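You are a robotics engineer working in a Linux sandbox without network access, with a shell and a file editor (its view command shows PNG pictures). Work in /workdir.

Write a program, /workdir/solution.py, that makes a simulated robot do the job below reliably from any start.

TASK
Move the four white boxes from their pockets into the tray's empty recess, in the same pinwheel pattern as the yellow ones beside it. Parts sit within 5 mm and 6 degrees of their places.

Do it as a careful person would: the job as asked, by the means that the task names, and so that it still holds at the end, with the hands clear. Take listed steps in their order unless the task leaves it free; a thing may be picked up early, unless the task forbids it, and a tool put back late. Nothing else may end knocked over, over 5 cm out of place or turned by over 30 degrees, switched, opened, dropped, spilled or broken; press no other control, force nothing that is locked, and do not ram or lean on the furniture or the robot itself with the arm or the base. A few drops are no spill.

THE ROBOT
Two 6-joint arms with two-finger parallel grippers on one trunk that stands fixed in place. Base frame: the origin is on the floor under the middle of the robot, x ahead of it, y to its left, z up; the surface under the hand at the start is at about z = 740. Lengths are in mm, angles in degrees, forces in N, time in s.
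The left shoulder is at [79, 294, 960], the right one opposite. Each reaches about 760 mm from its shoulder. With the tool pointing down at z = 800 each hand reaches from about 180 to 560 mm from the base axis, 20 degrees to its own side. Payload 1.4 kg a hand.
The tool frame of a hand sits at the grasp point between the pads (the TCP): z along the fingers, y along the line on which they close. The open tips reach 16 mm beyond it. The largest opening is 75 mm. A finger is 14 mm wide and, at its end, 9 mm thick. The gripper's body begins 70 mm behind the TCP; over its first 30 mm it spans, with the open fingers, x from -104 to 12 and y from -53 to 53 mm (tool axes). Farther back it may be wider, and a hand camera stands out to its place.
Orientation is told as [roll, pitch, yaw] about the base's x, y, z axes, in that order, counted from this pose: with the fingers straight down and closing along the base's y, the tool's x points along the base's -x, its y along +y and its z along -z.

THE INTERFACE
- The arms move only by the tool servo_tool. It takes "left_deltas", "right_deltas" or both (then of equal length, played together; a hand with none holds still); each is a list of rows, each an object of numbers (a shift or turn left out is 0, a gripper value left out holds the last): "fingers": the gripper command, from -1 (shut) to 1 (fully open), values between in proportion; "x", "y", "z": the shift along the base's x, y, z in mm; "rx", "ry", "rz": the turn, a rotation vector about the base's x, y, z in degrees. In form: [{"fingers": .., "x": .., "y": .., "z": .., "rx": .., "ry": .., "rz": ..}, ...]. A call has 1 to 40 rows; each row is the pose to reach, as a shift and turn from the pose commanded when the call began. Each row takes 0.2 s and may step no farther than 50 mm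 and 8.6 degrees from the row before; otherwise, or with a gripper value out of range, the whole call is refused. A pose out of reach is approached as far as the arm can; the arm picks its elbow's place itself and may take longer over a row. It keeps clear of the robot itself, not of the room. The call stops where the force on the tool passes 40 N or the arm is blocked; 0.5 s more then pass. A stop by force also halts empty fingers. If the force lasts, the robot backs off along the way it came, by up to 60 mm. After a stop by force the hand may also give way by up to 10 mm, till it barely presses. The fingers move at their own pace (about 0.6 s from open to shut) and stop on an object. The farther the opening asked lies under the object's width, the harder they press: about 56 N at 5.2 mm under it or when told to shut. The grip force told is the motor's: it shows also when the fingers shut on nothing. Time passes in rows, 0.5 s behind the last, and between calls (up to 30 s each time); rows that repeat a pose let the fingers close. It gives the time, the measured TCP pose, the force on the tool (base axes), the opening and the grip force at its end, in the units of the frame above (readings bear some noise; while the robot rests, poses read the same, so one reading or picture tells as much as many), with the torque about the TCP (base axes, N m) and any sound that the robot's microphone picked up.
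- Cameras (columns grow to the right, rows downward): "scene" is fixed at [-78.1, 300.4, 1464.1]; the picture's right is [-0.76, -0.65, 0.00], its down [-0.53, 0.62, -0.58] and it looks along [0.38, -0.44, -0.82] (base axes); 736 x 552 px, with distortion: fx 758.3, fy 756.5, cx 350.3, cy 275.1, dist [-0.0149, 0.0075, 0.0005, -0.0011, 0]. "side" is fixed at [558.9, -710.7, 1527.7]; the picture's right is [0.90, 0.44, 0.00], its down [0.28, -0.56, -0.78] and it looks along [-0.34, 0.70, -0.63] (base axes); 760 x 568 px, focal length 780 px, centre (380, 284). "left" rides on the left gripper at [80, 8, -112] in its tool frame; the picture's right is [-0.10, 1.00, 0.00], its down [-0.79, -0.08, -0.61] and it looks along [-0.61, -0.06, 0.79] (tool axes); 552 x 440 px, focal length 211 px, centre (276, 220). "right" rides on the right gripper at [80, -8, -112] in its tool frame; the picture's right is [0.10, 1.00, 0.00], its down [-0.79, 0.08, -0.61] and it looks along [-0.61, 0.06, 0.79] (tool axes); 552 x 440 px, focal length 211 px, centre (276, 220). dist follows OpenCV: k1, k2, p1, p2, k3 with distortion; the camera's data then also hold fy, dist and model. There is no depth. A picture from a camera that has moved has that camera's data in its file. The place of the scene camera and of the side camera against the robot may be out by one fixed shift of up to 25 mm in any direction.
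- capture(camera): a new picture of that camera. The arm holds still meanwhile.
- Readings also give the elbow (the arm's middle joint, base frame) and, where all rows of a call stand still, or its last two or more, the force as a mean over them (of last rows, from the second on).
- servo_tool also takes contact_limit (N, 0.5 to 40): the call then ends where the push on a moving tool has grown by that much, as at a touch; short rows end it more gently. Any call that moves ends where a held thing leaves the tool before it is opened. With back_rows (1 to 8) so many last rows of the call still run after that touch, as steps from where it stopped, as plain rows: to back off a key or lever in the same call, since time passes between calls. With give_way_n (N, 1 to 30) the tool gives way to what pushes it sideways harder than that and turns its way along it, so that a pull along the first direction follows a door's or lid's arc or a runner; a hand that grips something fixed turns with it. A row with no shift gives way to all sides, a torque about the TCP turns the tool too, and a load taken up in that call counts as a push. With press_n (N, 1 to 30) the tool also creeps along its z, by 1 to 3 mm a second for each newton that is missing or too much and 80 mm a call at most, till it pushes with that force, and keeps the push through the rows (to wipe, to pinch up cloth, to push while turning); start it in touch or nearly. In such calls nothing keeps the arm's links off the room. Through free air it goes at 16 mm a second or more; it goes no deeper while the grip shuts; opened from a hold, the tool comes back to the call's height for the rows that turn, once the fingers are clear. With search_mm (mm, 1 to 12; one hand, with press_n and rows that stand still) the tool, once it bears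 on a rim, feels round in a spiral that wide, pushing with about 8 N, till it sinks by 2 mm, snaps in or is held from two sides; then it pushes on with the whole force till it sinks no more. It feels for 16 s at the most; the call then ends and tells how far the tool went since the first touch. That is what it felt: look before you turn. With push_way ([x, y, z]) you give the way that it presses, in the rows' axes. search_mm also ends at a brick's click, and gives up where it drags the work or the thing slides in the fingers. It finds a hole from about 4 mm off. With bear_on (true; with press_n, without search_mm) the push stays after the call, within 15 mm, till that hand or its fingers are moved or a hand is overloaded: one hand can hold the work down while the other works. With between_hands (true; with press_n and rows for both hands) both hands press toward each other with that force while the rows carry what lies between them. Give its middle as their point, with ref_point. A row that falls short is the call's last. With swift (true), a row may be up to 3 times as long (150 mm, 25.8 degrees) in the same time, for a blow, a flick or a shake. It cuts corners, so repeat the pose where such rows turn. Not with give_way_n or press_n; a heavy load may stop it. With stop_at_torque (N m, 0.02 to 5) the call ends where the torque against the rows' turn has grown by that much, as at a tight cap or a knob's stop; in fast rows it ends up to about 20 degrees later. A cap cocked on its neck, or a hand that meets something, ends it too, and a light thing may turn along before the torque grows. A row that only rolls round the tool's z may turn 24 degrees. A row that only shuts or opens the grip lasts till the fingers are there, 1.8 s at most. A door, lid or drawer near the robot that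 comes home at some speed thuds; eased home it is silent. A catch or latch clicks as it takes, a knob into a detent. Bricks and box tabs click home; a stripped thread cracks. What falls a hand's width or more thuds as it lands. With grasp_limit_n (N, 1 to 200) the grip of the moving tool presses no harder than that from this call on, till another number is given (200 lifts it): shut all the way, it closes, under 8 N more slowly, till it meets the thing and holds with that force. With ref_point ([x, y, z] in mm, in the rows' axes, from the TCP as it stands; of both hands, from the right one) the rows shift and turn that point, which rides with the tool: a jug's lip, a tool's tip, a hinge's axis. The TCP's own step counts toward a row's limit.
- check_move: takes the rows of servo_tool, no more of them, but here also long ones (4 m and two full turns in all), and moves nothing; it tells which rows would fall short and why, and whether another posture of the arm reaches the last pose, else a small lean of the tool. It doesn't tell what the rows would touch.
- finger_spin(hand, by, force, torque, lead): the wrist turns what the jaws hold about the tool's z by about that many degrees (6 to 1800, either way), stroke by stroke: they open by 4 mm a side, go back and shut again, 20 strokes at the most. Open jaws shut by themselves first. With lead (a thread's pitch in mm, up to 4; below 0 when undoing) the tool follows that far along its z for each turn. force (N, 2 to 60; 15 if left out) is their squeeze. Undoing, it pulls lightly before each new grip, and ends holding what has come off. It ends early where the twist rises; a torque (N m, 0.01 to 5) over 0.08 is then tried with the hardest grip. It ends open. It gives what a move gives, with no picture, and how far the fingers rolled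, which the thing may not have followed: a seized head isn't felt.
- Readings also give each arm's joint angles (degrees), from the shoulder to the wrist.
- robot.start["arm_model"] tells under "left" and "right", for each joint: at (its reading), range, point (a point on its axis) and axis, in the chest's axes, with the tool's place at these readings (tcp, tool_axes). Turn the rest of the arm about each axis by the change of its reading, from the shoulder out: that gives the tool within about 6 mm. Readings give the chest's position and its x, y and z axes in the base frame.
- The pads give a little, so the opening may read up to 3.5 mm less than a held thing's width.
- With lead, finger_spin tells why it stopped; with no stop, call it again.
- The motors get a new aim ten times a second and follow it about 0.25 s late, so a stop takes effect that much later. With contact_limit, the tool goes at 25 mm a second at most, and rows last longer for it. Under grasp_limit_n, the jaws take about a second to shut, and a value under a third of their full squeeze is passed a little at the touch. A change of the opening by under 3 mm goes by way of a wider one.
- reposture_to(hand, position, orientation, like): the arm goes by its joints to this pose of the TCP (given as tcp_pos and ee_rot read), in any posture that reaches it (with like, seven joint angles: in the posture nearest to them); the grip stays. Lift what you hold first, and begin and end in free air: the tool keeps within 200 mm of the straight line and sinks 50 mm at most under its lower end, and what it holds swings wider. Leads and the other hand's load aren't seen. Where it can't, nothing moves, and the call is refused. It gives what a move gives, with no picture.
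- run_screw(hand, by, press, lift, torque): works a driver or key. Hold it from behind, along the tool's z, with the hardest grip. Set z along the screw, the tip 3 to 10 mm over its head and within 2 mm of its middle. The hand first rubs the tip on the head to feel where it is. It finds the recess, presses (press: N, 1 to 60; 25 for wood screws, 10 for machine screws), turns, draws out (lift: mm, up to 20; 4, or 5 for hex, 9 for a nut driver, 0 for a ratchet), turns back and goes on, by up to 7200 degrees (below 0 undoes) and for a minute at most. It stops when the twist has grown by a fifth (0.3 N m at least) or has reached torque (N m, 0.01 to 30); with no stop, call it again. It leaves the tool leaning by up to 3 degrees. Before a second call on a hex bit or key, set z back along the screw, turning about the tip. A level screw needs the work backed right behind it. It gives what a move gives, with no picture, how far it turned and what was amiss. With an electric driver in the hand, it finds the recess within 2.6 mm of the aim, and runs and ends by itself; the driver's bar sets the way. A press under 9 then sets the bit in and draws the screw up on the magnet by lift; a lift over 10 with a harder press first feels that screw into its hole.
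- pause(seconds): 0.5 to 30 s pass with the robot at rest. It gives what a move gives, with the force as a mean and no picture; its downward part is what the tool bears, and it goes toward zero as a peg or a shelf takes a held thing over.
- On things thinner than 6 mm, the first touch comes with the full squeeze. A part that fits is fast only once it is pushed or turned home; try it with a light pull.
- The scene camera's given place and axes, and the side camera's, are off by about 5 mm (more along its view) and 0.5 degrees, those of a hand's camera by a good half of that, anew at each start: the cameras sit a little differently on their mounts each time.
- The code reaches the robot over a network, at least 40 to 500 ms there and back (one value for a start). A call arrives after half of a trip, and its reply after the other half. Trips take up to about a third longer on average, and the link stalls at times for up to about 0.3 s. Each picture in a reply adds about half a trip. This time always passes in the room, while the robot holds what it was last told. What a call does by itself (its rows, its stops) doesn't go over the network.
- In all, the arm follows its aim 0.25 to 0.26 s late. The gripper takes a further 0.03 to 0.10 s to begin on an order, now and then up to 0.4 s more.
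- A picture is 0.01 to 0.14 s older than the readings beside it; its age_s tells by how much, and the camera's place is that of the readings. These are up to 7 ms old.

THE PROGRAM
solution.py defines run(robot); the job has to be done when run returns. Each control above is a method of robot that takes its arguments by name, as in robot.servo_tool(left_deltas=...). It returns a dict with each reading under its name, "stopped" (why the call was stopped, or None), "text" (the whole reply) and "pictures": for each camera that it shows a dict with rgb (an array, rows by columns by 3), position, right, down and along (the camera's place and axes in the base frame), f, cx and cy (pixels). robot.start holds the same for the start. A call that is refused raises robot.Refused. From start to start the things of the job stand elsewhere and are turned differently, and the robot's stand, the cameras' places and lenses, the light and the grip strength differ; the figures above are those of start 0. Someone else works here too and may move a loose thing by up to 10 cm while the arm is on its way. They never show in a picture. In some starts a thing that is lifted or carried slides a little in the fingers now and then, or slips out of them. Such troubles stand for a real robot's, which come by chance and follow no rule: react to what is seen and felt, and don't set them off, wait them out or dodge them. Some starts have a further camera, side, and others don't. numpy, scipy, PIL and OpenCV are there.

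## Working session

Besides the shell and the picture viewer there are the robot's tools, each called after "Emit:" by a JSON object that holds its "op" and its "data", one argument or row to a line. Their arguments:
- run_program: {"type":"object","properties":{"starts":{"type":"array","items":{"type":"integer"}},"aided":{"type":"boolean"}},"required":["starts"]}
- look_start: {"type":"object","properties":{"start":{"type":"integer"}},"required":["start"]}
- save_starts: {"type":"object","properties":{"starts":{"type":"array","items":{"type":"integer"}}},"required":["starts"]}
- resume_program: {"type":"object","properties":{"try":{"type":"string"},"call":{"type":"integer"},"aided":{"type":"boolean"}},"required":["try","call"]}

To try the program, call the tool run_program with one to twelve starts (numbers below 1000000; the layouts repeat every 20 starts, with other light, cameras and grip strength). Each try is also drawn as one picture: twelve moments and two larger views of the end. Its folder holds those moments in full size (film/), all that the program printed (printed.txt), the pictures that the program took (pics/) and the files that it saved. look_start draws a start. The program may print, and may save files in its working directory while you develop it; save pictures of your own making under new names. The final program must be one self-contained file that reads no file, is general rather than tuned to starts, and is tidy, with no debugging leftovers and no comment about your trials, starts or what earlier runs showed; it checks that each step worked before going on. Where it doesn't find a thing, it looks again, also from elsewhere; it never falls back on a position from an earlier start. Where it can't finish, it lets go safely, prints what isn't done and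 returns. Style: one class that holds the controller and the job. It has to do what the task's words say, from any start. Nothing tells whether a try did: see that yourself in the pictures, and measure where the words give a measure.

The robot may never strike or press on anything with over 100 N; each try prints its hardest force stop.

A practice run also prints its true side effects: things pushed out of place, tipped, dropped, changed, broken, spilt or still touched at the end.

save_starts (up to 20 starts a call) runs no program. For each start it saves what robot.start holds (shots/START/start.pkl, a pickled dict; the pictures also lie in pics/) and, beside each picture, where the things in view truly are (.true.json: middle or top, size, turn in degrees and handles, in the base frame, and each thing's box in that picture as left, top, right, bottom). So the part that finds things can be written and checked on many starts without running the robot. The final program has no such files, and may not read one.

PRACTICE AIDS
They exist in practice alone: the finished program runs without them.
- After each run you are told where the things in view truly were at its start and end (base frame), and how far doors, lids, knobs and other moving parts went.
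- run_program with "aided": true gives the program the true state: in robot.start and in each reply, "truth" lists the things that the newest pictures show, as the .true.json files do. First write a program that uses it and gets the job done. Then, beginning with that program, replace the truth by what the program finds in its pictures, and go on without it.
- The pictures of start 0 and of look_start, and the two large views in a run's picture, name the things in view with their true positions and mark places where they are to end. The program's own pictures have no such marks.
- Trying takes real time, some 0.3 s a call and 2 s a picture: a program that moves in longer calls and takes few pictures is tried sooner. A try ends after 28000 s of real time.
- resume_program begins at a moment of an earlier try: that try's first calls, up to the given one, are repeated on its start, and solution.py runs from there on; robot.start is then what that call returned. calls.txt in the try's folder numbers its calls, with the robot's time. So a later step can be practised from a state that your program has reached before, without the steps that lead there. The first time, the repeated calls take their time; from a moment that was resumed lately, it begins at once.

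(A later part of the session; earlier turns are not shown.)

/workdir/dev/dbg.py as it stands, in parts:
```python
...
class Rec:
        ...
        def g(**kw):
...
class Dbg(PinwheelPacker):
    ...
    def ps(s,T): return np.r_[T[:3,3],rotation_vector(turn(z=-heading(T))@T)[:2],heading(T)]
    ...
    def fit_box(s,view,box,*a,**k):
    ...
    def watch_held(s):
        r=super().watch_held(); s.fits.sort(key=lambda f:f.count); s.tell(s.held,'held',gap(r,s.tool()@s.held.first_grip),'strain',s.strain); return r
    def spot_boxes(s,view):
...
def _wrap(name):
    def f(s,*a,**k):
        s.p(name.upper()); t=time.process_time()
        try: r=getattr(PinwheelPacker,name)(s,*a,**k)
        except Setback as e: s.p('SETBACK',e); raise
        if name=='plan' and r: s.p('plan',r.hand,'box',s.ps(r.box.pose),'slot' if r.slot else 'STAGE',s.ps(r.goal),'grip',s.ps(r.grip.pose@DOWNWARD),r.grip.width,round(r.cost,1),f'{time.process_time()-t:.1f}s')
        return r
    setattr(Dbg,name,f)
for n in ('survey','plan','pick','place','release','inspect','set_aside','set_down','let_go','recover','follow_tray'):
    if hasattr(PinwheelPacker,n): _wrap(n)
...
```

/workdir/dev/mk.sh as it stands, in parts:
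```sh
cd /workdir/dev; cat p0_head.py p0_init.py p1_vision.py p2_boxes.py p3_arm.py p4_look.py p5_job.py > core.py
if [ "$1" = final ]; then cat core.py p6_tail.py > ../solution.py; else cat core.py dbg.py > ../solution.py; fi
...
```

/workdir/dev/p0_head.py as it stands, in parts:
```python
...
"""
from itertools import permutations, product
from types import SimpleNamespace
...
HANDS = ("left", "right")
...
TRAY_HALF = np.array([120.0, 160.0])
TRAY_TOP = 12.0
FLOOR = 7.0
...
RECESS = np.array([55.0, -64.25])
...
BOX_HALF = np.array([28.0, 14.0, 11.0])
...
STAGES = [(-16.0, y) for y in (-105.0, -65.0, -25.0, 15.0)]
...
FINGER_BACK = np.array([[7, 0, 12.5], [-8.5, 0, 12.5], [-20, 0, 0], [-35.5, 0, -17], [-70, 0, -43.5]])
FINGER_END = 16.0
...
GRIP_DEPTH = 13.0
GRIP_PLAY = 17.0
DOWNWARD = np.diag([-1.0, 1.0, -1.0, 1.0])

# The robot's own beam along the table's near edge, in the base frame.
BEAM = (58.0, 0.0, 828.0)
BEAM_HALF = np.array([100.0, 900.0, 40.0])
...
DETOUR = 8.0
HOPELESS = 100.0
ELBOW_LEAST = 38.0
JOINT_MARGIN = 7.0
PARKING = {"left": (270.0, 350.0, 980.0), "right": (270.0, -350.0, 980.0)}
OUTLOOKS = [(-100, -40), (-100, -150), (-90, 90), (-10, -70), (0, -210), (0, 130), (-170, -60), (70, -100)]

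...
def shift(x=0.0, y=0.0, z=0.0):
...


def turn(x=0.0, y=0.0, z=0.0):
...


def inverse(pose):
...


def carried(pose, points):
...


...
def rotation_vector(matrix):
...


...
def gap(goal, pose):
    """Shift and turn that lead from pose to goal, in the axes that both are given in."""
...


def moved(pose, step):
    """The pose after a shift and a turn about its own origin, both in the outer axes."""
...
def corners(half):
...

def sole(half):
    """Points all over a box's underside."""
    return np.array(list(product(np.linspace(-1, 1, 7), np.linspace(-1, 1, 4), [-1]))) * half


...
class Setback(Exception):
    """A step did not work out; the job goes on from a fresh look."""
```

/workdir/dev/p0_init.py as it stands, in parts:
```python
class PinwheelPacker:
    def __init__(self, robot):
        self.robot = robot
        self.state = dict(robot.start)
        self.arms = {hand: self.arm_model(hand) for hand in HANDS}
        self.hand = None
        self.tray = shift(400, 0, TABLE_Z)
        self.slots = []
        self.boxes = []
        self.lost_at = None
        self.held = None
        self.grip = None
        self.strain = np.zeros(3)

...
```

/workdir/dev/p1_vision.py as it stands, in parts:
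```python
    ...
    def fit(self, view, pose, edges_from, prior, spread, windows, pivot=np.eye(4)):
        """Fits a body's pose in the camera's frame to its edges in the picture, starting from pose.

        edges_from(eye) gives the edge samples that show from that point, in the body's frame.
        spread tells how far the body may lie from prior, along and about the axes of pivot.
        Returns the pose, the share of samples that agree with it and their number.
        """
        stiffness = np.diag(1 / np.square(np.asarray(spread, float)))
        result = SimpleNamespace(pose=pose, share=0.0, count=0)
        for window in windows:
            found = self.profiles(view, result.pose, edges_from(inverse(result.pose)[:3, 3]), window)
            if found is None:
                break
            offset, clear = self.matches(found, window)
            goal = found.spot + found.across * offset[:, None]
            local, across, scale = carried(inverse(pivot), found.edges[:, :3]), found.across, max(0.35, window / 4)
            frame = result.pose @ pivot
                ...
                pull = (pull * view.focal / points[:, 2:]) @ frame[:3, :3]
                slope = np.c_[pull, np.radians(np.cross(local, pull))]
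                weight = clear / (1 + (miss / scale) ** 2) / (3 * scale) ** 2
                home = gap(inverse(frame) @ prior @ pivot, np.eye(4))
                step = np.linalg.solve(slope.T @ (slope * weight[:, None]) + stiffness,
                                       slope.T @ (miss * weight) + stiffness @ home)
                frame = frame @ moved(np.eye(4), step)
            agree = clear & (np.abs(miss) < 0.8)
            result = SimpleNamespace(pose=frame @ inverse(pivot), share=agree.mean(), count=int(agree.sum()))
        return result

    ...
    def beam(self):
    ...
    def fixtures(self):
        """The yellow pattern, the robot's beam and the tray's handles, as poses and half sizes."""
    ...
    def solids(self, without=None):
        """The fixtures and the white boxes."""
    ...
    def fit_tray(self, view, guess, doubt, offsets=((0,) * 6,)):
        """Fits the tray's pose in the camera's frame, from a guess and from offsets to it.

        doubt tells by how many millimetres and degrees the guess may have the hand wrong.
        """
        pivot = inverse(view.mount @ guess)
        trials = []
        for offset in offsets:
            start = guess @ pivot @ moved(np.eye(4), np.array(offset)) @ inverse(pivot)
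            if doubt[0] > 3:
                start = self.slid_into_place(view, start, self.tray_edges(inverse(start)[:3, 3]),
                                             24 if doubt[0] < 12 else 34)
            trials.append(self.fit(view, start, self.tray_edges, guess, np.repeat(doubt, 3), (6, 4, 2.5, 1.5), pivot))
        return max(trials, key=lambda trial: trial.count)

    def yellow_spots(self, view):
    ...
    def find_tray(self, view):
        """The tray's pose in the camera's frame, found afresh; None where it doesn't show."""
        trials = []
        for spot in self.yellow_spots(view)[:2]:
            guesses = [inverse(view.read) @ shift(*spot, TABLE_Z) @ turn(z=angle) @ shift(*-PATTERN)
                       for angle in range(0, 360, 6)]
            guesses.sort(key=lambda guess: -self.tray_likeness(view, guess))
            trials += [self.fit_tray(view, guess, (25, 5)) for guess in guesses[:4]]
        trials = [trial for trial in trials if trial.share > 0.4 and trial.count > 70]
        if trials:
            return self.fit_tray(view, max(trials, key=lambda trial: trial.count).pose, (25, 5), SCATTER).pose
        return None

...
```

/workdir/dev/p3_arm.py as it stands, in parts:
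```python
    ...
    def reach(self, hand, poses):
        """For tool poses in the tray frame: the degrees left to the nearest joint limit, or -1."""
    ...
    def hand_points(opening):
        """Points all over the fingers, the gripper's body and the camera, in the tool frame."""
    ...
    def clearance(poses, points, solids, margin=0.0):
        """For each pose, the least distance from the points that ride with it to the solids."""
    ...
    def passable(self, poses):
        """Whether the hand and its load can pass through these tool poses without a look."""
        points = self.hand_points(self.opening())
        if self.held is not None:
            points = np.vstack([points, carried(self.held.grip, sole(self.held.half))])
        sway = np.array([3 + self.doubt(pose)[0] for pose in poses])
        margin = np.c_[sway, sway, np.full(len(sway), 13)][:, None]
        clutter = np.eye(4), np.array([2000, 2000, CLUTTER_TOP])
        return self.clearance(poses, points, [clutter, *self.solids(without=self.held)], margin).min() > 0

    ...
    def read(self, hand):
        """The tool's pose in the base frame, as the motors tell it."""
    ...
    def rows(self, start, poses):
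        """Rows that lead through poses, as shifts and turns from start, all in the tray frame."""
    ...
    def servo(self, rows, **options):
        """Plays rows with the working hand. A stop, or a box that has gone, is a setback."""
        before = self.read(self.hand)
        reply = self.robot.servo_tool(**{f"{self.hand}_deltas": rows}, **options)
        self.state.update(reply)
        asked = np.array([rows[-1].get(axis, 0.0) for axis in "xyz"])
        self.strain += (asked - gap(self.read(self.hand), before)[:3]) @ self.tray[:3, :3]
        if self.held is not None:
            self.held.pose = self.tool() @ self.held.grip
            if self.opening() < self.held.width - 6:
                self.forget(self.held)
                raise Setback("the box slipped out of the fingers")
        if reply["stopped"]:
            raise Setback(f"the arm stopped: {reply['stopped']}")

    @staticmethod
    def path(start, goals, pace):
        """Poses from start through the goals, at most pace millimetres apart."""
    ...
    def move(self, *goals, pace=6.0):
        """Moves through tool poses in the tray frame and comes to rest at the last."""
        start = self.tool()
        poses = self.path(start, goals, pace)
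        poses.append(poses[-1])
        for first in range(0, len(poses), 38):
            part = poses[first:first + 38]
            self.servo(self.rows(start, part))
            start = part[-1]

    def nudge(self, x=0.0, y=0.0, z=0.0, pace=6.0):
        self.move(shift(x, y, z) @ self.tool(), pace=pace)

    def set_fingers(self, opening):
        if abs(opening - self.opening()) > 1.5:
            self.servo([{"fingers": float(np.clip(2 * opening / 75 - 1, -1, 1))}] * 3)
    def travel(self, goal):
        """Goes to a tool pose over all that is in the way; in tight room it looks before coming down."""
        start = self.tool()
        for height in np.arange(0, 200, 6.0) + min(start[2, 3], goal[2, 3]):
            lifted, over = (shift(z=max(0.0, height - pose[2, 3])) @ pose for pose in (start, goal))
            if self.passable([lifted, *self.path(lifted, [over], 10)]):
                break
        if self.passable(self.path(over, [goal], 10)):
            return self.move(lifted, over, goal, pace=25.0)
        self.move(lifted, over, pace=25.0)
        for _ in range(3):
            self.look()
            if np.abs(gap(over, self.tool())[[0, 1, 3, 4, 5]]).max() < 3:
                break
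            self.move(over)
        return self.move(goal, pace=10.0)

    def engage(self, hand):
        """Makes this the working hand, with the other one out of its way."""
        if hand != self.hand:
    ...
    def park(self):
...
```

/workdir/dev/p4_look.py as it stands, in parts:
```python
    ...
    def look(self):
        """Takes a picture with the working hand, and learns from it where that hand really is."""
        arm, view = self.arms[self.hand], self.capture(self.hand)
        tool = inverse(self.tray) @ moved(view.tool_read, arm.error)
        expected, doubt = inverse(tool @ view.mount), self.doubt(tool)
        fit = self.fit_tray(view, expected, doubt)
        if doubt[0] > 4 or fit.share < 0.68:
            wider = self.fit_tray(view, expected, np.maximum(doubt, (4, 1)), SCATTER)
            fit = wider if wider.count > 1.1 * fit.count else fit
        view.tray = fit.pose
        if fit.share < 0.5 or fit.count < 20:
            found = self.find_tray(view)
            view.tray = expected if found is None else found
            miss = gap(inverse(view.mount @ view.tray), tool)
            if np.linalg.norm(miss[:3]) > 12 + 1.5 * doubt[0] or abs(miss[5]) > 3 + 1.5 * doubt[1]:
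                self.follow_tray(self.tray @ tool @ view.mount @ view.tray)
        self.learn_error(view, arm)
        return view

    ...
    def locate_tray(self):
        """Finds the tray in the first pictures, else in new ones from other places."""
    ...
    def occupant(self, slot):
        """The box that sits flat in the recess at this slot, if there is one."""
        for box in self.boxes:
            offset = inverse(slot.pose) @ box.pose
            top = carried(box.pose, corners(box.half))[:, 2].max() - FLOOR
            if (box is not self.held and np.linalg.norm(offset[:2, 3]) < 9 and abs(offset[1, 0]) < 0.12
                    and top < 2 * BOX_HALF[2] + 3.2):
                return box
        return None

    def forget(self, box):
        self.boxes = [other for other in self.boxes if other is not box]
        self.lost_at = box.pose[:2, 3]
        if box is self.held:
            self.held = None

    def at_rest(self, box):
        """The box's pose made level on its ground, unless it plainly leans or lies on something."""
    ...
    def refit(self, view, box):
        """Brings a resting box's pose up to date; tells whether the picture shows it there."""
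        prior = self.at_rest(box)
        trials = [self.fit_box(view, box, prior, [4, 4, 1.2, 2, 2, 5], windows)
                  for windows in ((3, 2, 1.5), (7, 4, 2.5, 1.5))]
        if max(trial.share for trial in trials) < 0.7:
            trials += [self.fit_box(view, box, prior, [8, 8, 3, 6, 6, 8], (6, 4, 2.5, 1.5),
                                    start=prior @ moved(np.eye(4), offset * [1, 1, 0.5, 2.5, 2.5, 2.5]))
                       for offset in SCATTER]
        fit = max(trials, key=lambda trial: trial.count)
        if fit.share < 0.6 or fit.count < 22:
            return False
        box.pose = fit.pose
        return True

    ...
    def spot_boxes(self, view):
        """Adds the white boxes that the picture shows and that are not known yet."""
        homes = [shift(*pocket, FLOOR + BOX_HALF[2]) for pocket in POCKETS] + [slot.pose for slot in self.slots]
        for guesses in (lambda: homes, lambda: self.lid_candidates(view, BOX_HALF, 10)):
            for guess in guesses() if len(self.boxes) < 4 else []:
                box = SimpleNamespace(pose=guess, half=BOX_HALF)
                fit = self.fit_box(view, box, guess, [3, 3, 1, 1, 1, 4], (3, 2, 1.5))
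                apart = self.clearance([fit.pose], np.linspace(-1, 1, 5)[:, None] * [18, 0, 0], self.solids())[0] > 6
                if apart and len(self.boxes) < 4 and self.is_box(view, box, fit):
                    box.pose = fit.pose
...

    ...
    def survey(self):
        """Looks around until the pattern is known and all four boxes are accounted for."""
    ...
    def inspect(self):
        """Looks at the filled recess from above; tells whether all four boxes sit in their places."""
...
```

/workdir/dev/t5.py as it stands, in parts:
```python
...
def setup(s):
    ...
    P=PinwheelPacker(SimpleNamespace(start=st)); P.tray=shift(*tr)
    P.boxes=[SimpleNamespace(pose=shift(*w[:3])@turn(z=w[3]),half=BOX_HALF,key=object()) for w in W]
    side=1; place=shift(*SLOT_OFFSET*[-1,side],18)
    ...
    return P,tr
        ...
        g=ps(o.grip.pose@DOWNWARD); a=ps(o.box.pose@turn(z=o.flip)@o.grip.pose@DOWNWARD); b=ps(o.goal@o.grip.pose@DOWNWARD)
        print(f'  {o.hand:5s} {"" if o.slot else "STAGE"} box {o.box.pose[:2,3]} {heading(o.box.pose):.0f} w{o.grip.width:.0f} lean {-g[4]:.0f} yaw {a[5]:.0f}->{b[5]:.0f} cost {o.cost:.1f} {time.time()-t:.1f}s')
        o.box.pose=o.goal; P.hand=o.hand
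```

```bash
cd /workdir/dev; mkdir -p /tmp/dev_v3; cp p*.py dbg.py /tmp/dev_v3/
cat > p5_job.py <<'E'
    # ---- Planning

    @staticmethod
    def list_grips():
        """Ways to hold a box, each with the tool's pose in the box's frame. The second half mirrors the first."""
        outline = np.vstack([np.linspace(start, end, 40) for start, end in (
            ([7, 0, -20], [7, 0, FINGER_END]), ([-8, 0, FINGER_END], FINGER_BACK[1]), FINGER_BACK[1:3])])
        result = []
        for angle, lean in product(range(0, 360, 90), range(-20, 45, 5)):
            leaning = turn(y=-lean) @ DOWNWARD
            x, _, z = carried(leaning, outline).T
            touching = x[z < z.min() + GRIP_DEPTH]
            middle = min((touching.min() + touching.max()) / 2, touching.min() + 14)
            seat = shift(-middle, 0, BOX_HALF[2] - GRIP_DEPTH - z.min()) @ leaning
            width = 2 * BOX_HALF[1 - angle // 90 % 2]
            for offset in (0,) if angle % 180 else (0, -8, 8, -14.3, 14.3):
                result.append(SimpleNamespace(pose=turn(z=angle) @ shift(x=offset) @ seat, width=width,
                                              opening=width + GRIP_PLAY,
                                              cost=0.06 * abs(lean - 15) + 0.35 * abs(offset)))
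        return result

    def list_pushers(self):
        """Ways to set the shut fingers before a box's face, each with the tool's pose in a push frame."""
        result = []
        for angle, lean in product(range(0, 360, 90), range(0, 45, 5)):
            pose = turn(z=angle) @ turn(y=-lean) @ DOWNWARD
            points = carried(pose, self.hand_points(0))
            low = points[points[:, 2] < points[:, 2].min() + 2 * BOX_HALF[2] - PUSH_HEIGHT]
            pose[:3, 3] = [-PUSH_GAP - low[:, 0].max(), -(low[:, 1].min() + low[:, 1].max()) / 2,
                           PUSH_HEIGHT - low[:, 2].min()]
            result.append(SimpleNamespace(pose=pose, opening=0, cost=0.06 * abs(lean - 15) + 1.5 * (angle % 180 == 0)))
        return result

    @staticmethod
    def push_frame(slot, box_pose, axis):
        """A frame on the tray's top under the middle of the box's outer end or side, with x the way inward."""
        way = slot.pose[:2, axis] * slot.inward[axis]
        return shift(*box_pose[:2, 3] - way * BOX_HALF[axis], TRAY_TOP) @ turn(z=np.degrees(np.arctan2(way[1], way[0])))

    def room_costs(self, ways, frame, solids, wanted=6.0):
        """What each of the ways to set the hand in this frame costs, for want of room from the solids."""
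        poses = np.array([frame @ way.pose for way in ways])
        openings = np.array([way.opening for way in ways])
        room = np.zeros(len(ways))
        for opening in set(openings):
            room[openings == opening] = self.clearance(poses[openings == opening], self.hand_points(opening), solids)
        return np.where(room > 1, 10 * np.maximum(0, 1 - room / wanted) ** 2, np.inf)

    def hand_costs(self, ways, frame, solids):
        """What each of the ways costs either hand, by the room, the arm's reach and earlier failures."""
        floors = [(shift(z=TRAY_TOP / 2 - 3), np.r_[TRAY_HALF, TRAY_TOP / 2]), (shift(z=-53), np.array([900, 900, 50]))]
        room = self.room_costs(ways, frame, solids + floors) + 2 * self.room_costs(ways, frame, [self.beam()], 20)
        free = np.isfinite(room)
        costs = np.tile(room, (len(HANDS), 1))
        poses = np.array([frame @ way.pose for way in ways])[free]
        failures = [sum(np.abs(gap(pose, failed)).max() < 8 for failed in self.failed_poses) for pose in poses]
        for row, hand in zip(costs, HANDS) if free.any() else ():
            spare = self.reach(hand, np.vstack([poses, shift(z=40) @ poses])).reshape(2, -1).min(0)
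            row[free] += np.where(spare > 0, 0.004 * np.maximum(0, 25 - spare) ** 2, np.inf) + 2.0 * np.array(failures)
        return costs

    def cheapest(self, ways, *alternatives, **rest):
        """The best hand and way, from one or more tables of their costs."""
        base = np.add.outer([0.5 * (hand != self.hand) for hand in HANDS], [way.cost for way in ways])
        costs = np.array(alternatives) + base
        table, hand, way = np.unravel_index(costs.argmin(), costs.shape)
        return SimpleNamespace(cost=min(costs.min(), HOPELESS), flip=180 * table, hand=HANDS[hand], way=ways[way], **rest)

    def best_carry(self, take, put, **rest):
        """The best hand and grip for taking a box and putting it down, either end first."""
        return self.cheapest(self.grips, take + put, np.roll(take, len(self.grips) // 2, axis=1) + put, **rest)

    def best_push(self, slot, box_pose, axis, solids):
        costs = self.hand_costs(self.pushers, self.push_frame(slot, box_pose, axis), solids)
        return self.cheapest(self.pushers, costs, slot=slot, axis=axis)

    def obstructs(self, box, pose):
        """Whether the box lies where another one at this pose, or on its way down to it, would be."""
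        points = np.vstack([sole(BOX_HALF) + [0, 0, z] for z in (4, 18, 32)])
        return self.clearance([pose], points, [(box.pose, box.half)])[0] < 7

    def placings(self, slot, fixed, slots):
        """The two ways into a slot: straight in, or set back on the rim to be pushed home.

        Each has its costs by hand and grip, and what each of the other slots adds to them once it is filled.
        """
        for back in (0.0, SET_BACK):
            goal = slot.pose @ shift(-back * slot.inward[0], 0, TRAY_TOP - FLOOR if back else 0)
            costs = self.hand_costs(self.grips, goal, fixed)
            if back:
                costs += 0.5 + self.best_push(slot, goal, 0, fixed).cost
            beside = [0 if other is slot else self.room_costs(self.grips, goal, [(other.pose, BOX_HALF)])
                      for other in slots]
            yield SimpleNamespace(goal=goal, back=back, costs=costs, beside=beside)

    def plan(self):
        """The next box to carry, with hand, grip and goal, such that the later ones stay easy."""
        slots = [slot for slot in self.slots if self.occupant(slot) is None]
        boxes = self.unplaced()
        if not slots or not boxes:
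            raise Setback("no further box is to be seen" if slots else "the yellow pattern is not to be seen")
        fixed = self.fixtures() + [(slot.pose, BOX_HALF) for slot in self.slots if self.occupant(slot)]
        takes = [self.hand_costs(self.grips, self.at_rest(box), self.solids(without=box)) for box in boxes]
        placings = [list(self.placings(slot, fixed, slots)) for slot in slots]

        @cache
        def later(taken, filled):
            """The least cost of what remains once these boxes have filled these slots."""
            steps = [min(min(self.best_carry(takes[b], put.costs + sum(put.beside[j] for j in filled)).cost
                             for put in placings[k]), 2 * DETOUR) + later(taken | {b}, filled | {k})
                     for b, k in product(set(range(len(boxes))) - taken, set(range(len(slots))) - filled)]
            return min(steps, default=0.0)

        options = []
        for (b, box), (k, slot) in product(enumerate(boxes), enumerate(slots)):
            for put in placings[k]:
                near = [other for other in boxes if other is not box and np.linalg.norm(gap(other.pose, put.goal)[:2]) < 130]
                costs = put.costs + self.room_costs(self.grips, put.goal, [(other.pose, other.half) for other in near])
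                costs += HOPELESS * any(self.obstructs(other, put.goal) for other in near)
                options.append(self.best_carry(takes[b], costs, box=box, goal=put.goal, slot=slot, back=put.back,
                                               take=takes[b], put=put.costs, later=later(frozenset([b]), frozenset([k]))))
        best = min(options, key=lambda option: option.cost + option.later)
        if best.cost > DETOUR:
            best = min([best, *self.detours(options)], key=lambda option: option.cost + option.later)
        if best.cost >= HOPELESS:
            raise Setback("no way to take a box to a free place")
        return best

    def free_stages(self, box):
        """Poses on the flat of the tray at which this box can be put down for a while."""
        poses = [shift(*place, TRAY_TOP + BOX_HALF[2]) @ turn(z=90) for place in STAGES]
        return [pose for pose in poses if not any(self.obstructs(other, pose) for other in self.boxes if other is not box)]

    def detours(self, options):
        """Moves that first put a box down on the tray: out of the recess, or to take it with a better grip."""
        for box in self.unplaced():
            onward = [option for option in options if option.box is box]
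            in_recess = any(self.obstructs(box, slot.pose) for slot in self.slots)
            for stage in self.free_stages(box):
                there = self.hand_costs(self.grips, stage, self.solids(without=box))
                option = self.best_carry(onward[0].take, there, box=box, goal=stage, slot=None)
                option.later = min(self.best_carry(there, then.put).cost + then.later for then in onward)
                option.cost += DETOUR / 2 if in_recess else DETOUR
                yield option

    def plan_push(self):
        """A push for a box that lies at a free slot but still on the rim, if there is such a box."""
        for box, slot in product(self.unplaced(), self.slots):
            offset = inverse(slot.pose) @ box.pose
            along, across = offset[:2, 3] * slot.inward
            if (self.occupant(slot) is None and -SET_BACK - 12 < along < 6 and -12 < across < 6
                    and abs(offset[1, 0]) < 0.2 and offset[2, 3] < 9 and box.pushes < 3):
                axis = int(across < -3.5 or abs(offset[2, 1]) > 0.1)
                option = self.best_push(slot, box.pose, axis, self.solids(without=box))
                if option.cost < 2 * DETOUR:
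                    option.box = box
                    return option
        return None

    # ---- Picking

    def aim(self, box, goal_now, height, tolerance, tries):
        """Brings the hand to this height over a pose that goal_now() gives by what is seen of the box."""
        for attempt in range(tries + 1):
            if not self.refit(self.look(), box):
                self.forget(box)
                raise Setback("the box is not where it was")
            goal = shift(z=height) @ goal_now()
            miss = gap(goal, self.tool())
            within = np.abs(miss) < tolerance
            if within.all() or attempt == tries:
                return miss
            self.move(shift(z=-miss[2] * within[2]) @ goal)

    def come_down(self, box, goal_now, depth, tolerance):
        """Brings the fingers over their place at a box, then down beside it by depth."""
        self.travel(shift(z=depth + 25) @ goal_now())
        miss = self.aim(box, goal_now, depth + 8, [2.5, 2.5, 6, 2, 2, 2], 5)
        if np.abs(miss[[0, 1, 3, 4, 5]]).max() > 4.5:
            raise Setback("the hand did not get over the box")
        if np.abs(self.aim(box, goal_now, 0, [tolerance] * 6, 5)).max() > 2 * tolerance:
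            raise Setback("the fingers did not get down beside the box")

    def pick(self, option):
        def gripping():
            rest = self.at_rest(box)
            return shift(*box.pose[:3, 3] - rest[:3, 3]) @ rest @ grip.pose

        box, grip = option.box, option.way
        box.pose = box.pose @ turn(z=option.flip)
        self.engage(option.hand)
        self.set_fingers(grip.opening)
        self.come_down(box, gripping, GRIP_DEPTH, 1.8)
        self.set_fingers(0)
        if abs(self.opening() - grip.width + 1) > 3.5:
            raise Setback("the fingers did not close on the box")
        self.refit(self.look(), box)
        box.width, box.origin, box.pushes = grip.width, self.at_rest(box), 0
        box.grip = box.first_grip = self.squared(inverse(self.tool()) @ box.pose)
        self.held = box
        self.nudge(z=20)

    @staticmethod
    def squared(grip):
        """A box's pose in the tool frame, set square between the pads."""
        axis = grip[:3, np.abs(grip[1, :3]).argmax()]
        return moved(grip, np.r_[0, 0, 0, np.degrees(np.cross(axis * np.sign(axis[1]), [0, 1, 0]))])

    # ---- Placing

    def watch_held(self):
        """Looks, and gives the held box's pose in the tray frame, also where it has slid or swung."""
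        view = self.look()
        box, tool = self.held, self.tool()
        prior = tool @ box.first_grip
        across = np.cross(tool[:3, 1], [0, 0, 1])
        frame = shift(*prior[:3, 3])
        frame[:3, :3] = Rotation.from_matrix(np.c_[across, tool[:3, 1], np.cross(across, tool[:3, 1])]).as_matrix()
        pivot = inverse(prior) @ frame
        fit = best_fit(self.fit_box(view, box, prior, [0.8, 1, 6, 0.4, 3, 0.4], (3, 2, 1.5), pivot, start)
                       for start in [tool @ box.grip, *(shift(z=-drop) @ prior for drop in (0, 4, 8))])
        if fit.share < 0.75:
            swung = [shift(z=-drop) @ tool @ shift(z=10) @ turn(y=angle) @ shift(z=-10) @ box.first_grip
                     for drop, angle in product((0, 4, 8), range(-60, 61, 10))]
            wide = best_fit(self.fit_box(view, box, start, [2, 1, 3, 0.4, 6, 0.4], (4, 2.5, 1.5), pivot)
                            for start in swung)
            fit = wide if wide.merit > 1.25 * fit.merit and wide.share > 0.75 else fit
        if fit.share > 0.55:
            box.grip = inverse(tool) @ fit.pose
        box.pose = tool @ box.grip
        return box.pose

    def free_travel(self, slot):
        """How far the box may lie inward of its place, along and across, before it meets a neighbour."""
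        result = np.full(2, np.inf)
        for box in filter(None, map(self.occupant, self.slots)):
            points = carried(inverse(slot.pose) @ box.pose, corners(box.half))[:, :2] * slot.inward
            apart = points.min(0) - BOX_HALF[:2]
            if apart.min() < -12:
                result[apart.argmax()] = min(result[apart.argmax()], apart.max())
        return result

    def measure(self, slot):
        """By a new look: the held box's way inward of its slot, its height and twist, and the push on it."""
        offset = inverse(slot.pose) @ self.watch_held()
        if np.linalg.norm(gap(self.held.grip, self.held.first_grip)[3:]) > 9:
            raise Setback("the box has turned in the fingers")
        return SimpleNamespace(inward=offset[:2, 3] * slot.inward, height=offset[2, 3],
                               twist=np.abs(rotation_vector(offset)).max(),
                               pushed=(self.strain @ slot.pose[:3, :2]) * slot.inward)

    def place(self, slot, back):
        """Lowers the box just outside its neighbours, slides it up against them and sets it down.

        With back, it is left that far out along its length, with its outer end on the rim.
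        """
        def tool_at(inward, height):
            return slot.pose @ shift(*inward * slot.inward, height) @ inverse(self.held.grip)

        def step(inward, height):
            self.move(tool_at(inward, height))
            return self.measure(slot)

        free = self.free_travel(slot)
        bounded = np.isfinite(free) & [not back, True]
        target, floor = (np.array([-back, 2.0]), TRAY_TOP - FLOOR) if back else (np.full(2, 4.0), 0.0)
        outside = np.where(bounded, free - 5, target)
        self.travel(tool_at(outside, 40))
        now = self.measure(slot)
        for attempt in range(3):
            if attempt:
                self.nudge(z=6 - self.strain[2])
                now = self.measure(slot)
            if now.height > 18:
                for _ in range(6):
                    if np.abs(now.inward - outside).max() < 2.5 and now.twist < 1.5 and now.height < 36:
                        break
                    now = step(outside, np.clip(now.height - 3, 27, 30))
                for _ in range(2):
                    if now.height > 15:
                        now = step(outside, 10)
            for _ in range(6):
                against = (now.inward > 5) | (now.pushed > 6 + 2 * attempt) & (now.inward > -3)
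                done = np.where(bounded, against, np.abs(now.inward - target) < 2.5)
                if now.height > 18 or (done.all() and now.twist < 1.5):
                    break
                further = np.where(done, now.inward, np.maximum(now.inward + 4, 6))
                now = step(np.where(bounded, further, target), min(now.height, 11))
            for _ in range(3):
                if now.height > 18 or now.height < floor + 1 or self.strain[2] < -12:
                    break
                now = step(np.where(bounded, now.inward, target), floor - 2.5)
            if now.height < floor + 2.5:
                break
        if now.height > floor + 7:
            raise Setback("the box does not go down into its place")
        for _ in range(2):
            if not back and now.height < 2.5 and (now.inward[~bounded] > 0).any():
                now = step(np.where(bounded, now.inward, -3.5), now.height)
        self.release()

    def set_down(self, goal):
        """Puts the held box down on the flat, at a pose in the tray frame."""
        def hanging():
            return carried(box.pose, corners(box.half))[:, 2].min() - goal[2, 3] + box.half[2]

        def tool_at(height):
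            pose = goal @ inverse(box.first_grip)
            pose[2, 3] = self.tool()[2, 3] + height - hanging()
            return pose

        box = self.held
        self.travel(tool_at(36))
        for height in (26, 8, -2, -2, None):
            self.watch_held()
            if height is None or hanging() < 1.5 or self.strain[2] < -12:
                break
            self.move(tool_at(height))
        self.release()

    def release(self):
        """Takes the strain out of the arm, lets go and rises clear of the boxes."""
        slack = np.clip(self.strain, [-2, -2, -8], [2, 2, 8])
        if np.abs(self.strain - slack).max() > 1:
            self.nudge(*slack - self.strain)
        box, self.held = self.held, None
        self.set_fingers(box.width + GRIP_PLAY)
        self.rise_and_review(box)

    def rise_and_review(self, box):
        """Lifts the fingers off a box, and sees how it and those in the recess lie now."""
        self.nudge(z=34)
        view = self.look()
        if not self.refit(view, box):
            self.forget(box)
        for other in filter(None, map(self.occupant, self.slots)):
            if other is not box:
                self.refit(view, other)

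    def push_home(self, option):
        """Slides a box off the rim into its slot with the shut fingers."""
        box, slot, axis = option.box, option.slot, option.axis
        box.pushes += 1
        self.engage(option.hand)
        self.set_fingers(0)
        self.come_down(box, lambda: self.push_frame(slot, box.pose, axis) @ option.way.pose,
                       2 * BOX_HALF[2] - PUSH_HEIGHT, 2.5)
        home = self.push_frame(slot, slot.pose, axis)
        way = home[:3, 0]
        self.strain[:] = 0
        for beyond in (5, 9, 13) if np.isfinite(self.free_travel(slot)[axis]) else (5,):
            self.move(home @ shift(x=PUSH_GAP + beyond) @ option.way.pose, pace=4.0)
            box.pose = slot.pose
            self.look()
            if self.strain @ way > 6:
                break
        self.nudge(*-way * (max(0, self.strain @ way) + 6))
        self.rise_and_review(box)

    # ---- The job

    def set_aside(self):
        """Puts the held box down where the hand has most room, or back where it came from."""
        box = self.held
        goals = [stage @ turn(z=flip) for stage in self.free_stages(box) for flip in (0, 180)] + [box.origin]
        tools = [goal @ inverse(box.first_grip) for goal in goals]
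        room = self.clearance(tools, self.hand_points(box.width + GRIP_PLAY), self.solids(without=box))
        room = np.where(self.reach(self.hand, tools) > 0, room, 0)
        room[-1] = 2
        self.set_down(goals[room.argmax()])

    def let_go(self):
        """Opens the fingers a little where they are, and rises."""
        if self.held is not None:
            self.forget(self.held)
        if self.state[f"{self.hand}_grip_force"] > 5:
            self.set_fingers(min(75, self.opening() + GRIP_PLAY))
        self.nudge(z=max(5, 70 - self.tool()[2, 3]) - min(0, self.strain[2]))

    def recover(self):
        """Gets the hand empty and clear after a setback."""
        for attempt in range(4) if self.hand else ():
            try:
                return self.set_aside() if self.held is not None and attempt < 2 else self.let_go()
            except (Setback, self.robot.Refused) as setback:
                print(f"While getting clear: {setback}")
        return None

    def carry(self, option):
        """Makes a planned move. A pose at which it goes wrong is less welcome from then on."""
        pose = self.at_rest(option.box) @ turn(z=option.flip)
        try:
            self.pick(option)
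            pose = option.goal
            if option.slot:
                self.place(option.slot, option.back)
            else:
                self.set_down(option.goal)
        except Setback:
            self.failed_poses.append(pose @ option.way.pose)
            raise

    def pack(self):
        """Moves boxes until a last look shows all four in their places; tells whether it came to that."""
        self.locate_tray()
        self.engage(HANDS[int(carried(self.tray, [*RECESS, 0])[1] < -30)])
        for _ in range(24):
            try:
                self.survey()
                if self.slots and all(self.occupant(slot) for slot in self.slots):
                    if self.inspect():
                        return True
                elif push := self.plan_push():
                    self.push_home(push)
                else:
                    self.carry(self.plan())
            except (Setback, self.robot.Refused) as setback:
                print(f"Setback: {setback}")
                self.recover()
        return False

    def run(self):
        try:
            if self.pack():
                print("Done: the four white boxes sit in the recess.")
            else:
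                missing = sum(self.occupant(slot) is None for slot in self.slots) if self.slots else 4
                print(f"Not done: {missing} of the four places in the recess are not seen to be filled.")
            self.park()
        except (Setback, self.robot.Refused) as setback:
            print(f"Stopped: {setback}")
E
python3 - <<'E'
def sub(f,a,b):
    s=open(f).read(); assert s.count(a)==1,(f,a,s.count(a)); open(f,'w').write(s.replace(a,b))
sub('p0_head.py',"from itertools import permutations, product","from functools import cache\nfrom itertools import product")
sub('p0_head.py',"GRIP_PLAY = 17.0\n","GRIP_PLAY = 17.0\nSET_BACK = 21.0\nPUSH_GAP = 2.0\nPUSH_HEIGHT = 6.0\n")
sub('p0_head.py',"def sole(half):","def best_fit(fits):\n    return max(fits, key=lambda fit: fit.merit)\n\n\ndef sole(half):")
sub('p0_init.py',"        self.hand = None\n","        self.pushers = self.list_pushers()\n        self.hand = None\n")
sub('p1_vision.py',"share=0.0, count=0)","share=0.0, count=0, merit=0.0)")
sub('p1_vision.py',"share=agree.mean(), count=int(agree.sum()))","share=agree.mean(), count=int(agree.sum()),\n                                     merit=agree.mean() * agree.sum())")
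sub('p1_vision.py',"        return max(trials, key=lambda trial: trial.count)\n","        return best_fit(trials)\n")
sub('p1_vision.py',"max(trials, key=lambda trial: trial.count).pose","best_fit(trials).pose")
sub('p4_look.py',"fit = max(trials, key=lambda trial: trial.count)","fit = best_fit(trials)")
sub('p4_look.py',"wider.count > 1.1 * fit.count","wider.merit > 1.2 * fit.merit")
sub('p4_look.py',"SimpleNamespace(pose=guess, half=BOX_HALF)","SimpleNamespace(pose=guess, half=BOX_HALF, pushes=0)")
sub('p4_look.py',"    def forget(self, box):",'''    def unplaced(self):
        return [box for box in self.boxes if all(box is not self.occupant(slot) for slot in self.slots)]

    def forget(self, box):''')
sub('p4_look.py',"and top < 2 * BOX_HALF[2] + 3.2):","and top < 2 * BOX_HALF[2] + 3.2 and abs(offset[2, 0]) < 0.06 and abs(offset[2, 1]) < 0.1):")
sub('p3_arm.py','''        if self.held is not None:
            self.held.pose''','''        if reply["stopped"]:
            self.strain[:] = 0
        if self.held is not None:
            self.held.pose''')
sub('p3_arm.py','''            start = part[-1]
''','''            start = part[-1]
        if np.linalg.norm(self.strain) > STRAIN_LIMIT:
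            relief = -self.strain * [1, 1, self.strain[2] < 0]
            self.servo(self.rows(start, self.path(start, [shift(*relief) @ start], 10)))
            self.strain[:] = 0
            raise Setback("the hand is held up")
''')
sub('p3_arm.py','''        start = self.tool()
        for height in np.arange''','''        start = self.tool()
        self.strain[:] = 0
        for height in np.arange''')
sub('p3_arm.py','''            return self.move(lifted, over, goal, pace=25.0)
        self.move(lifted, over, pace=25.0)
        for _ in range(3):
            self.look()
            if np.abs(gap(over, self.tool())[[0, 1, 3, 4, 5]]).max() < 3:
                break
            self.move(over)
        return self.move(goal, pace=10.0)
''','''            self.move(lifted, over, goal, pace=25.0)
        else:
            self.move(lifted, over, pace=25.0)
            for _ in range(3):
                self.look()
                if np.abs(gap(over, self.tool())[[0, 1, 3, 4, 5]]).max() < 3:
                    break
                self.move(over)
            self.move(goal, pace=10.0)
        self.strain[:] = 0
''')
sub('p0_head.py',"JOINT_MARGIN = 7.0\n","JOINT_MARGIN = 7.0\nSTRAIN_LIMIT = 28.0\n")
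s=open('dbg.py').read()
s=s.replace("s.ps(r.grip.pose@DOWNWARD),r.grip.width,","s.ps(r.way.pose@DOWNWARD),r.way.width,'later',round(r.later,1),").replace("'follow_tray'","'follow_tray','push_home'").replace("key=lambda f:f.count","key=lambda f:f.merit")
open('dbg.py','w').write(s)
s=open('t5.py').read()
s=s.replace("o.grip.","o.way.").replace("key=object()","key=object(),pushes=0").replace("o.box.pose=o.goal; P.hand=o.hand","""o.box.pose=o.goal; P.hand=o.hand
        q=P.plan_push()
        if q: print('     push',q.hand,q.axis,ps(P.push_frame(q.slot,q.box.pose,q.axis)@q.way.pose@DOWNWARD),round(q.cost,1)); q.box.pose=q.slot.pose""").replace("cost {o.cost:.1f}","to {o.goal[:2,3]} off {g[0]:.0f} cost {o.cost:.1f}")
open('t5.py','w').write(s)
E
sh mk.sh; export OMP_NUM_THREADS=1 OPENBLAS_NUM_THREADS=1; (python3 t5.py 0 2 4 6 9  > /tmp/a.txt & python3 t5.py 12 16 17 18 > /tmp/b.txt; wait); cat /tmp/a.txt /tmp/b.txt
```

```text
== 0 [377. 110. 740.]
== 12 [477. 110. 740.]Traceback (most recent call last):
  File "<stdin>", line 6, in <module>
  File "<stdin>", line 2, in sub
AssertionError: ('p0_init.py', '        self.hand = None\n', 2)
Traceback (most recent call last):
  File "/workdir/dev/t5.py", line 21, in <module>
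    try: o=P.plan()
           ~~~~~~^^
  File "/workdir/dev/core.py", line 1017, in plan
    boxes = self.unplaced()
            ^^^^^^^^^^^^^
AttributeError: 'PinwheelPacker' object has no attribute 'unplaced'
Traceback (most recent call last):
  File "/workdir/dev/t5.py", line 21, in <module>
    try: o=P.plan()
           ~~~~~~^^
  File "/workdir/dev/core.py", line 1017, in plan
    boxes = self.unplaced()
            ^^^^^^^^^^^^^
AttributeError: 'PinwheelPacker' object has no attribute 'unplaced'
```

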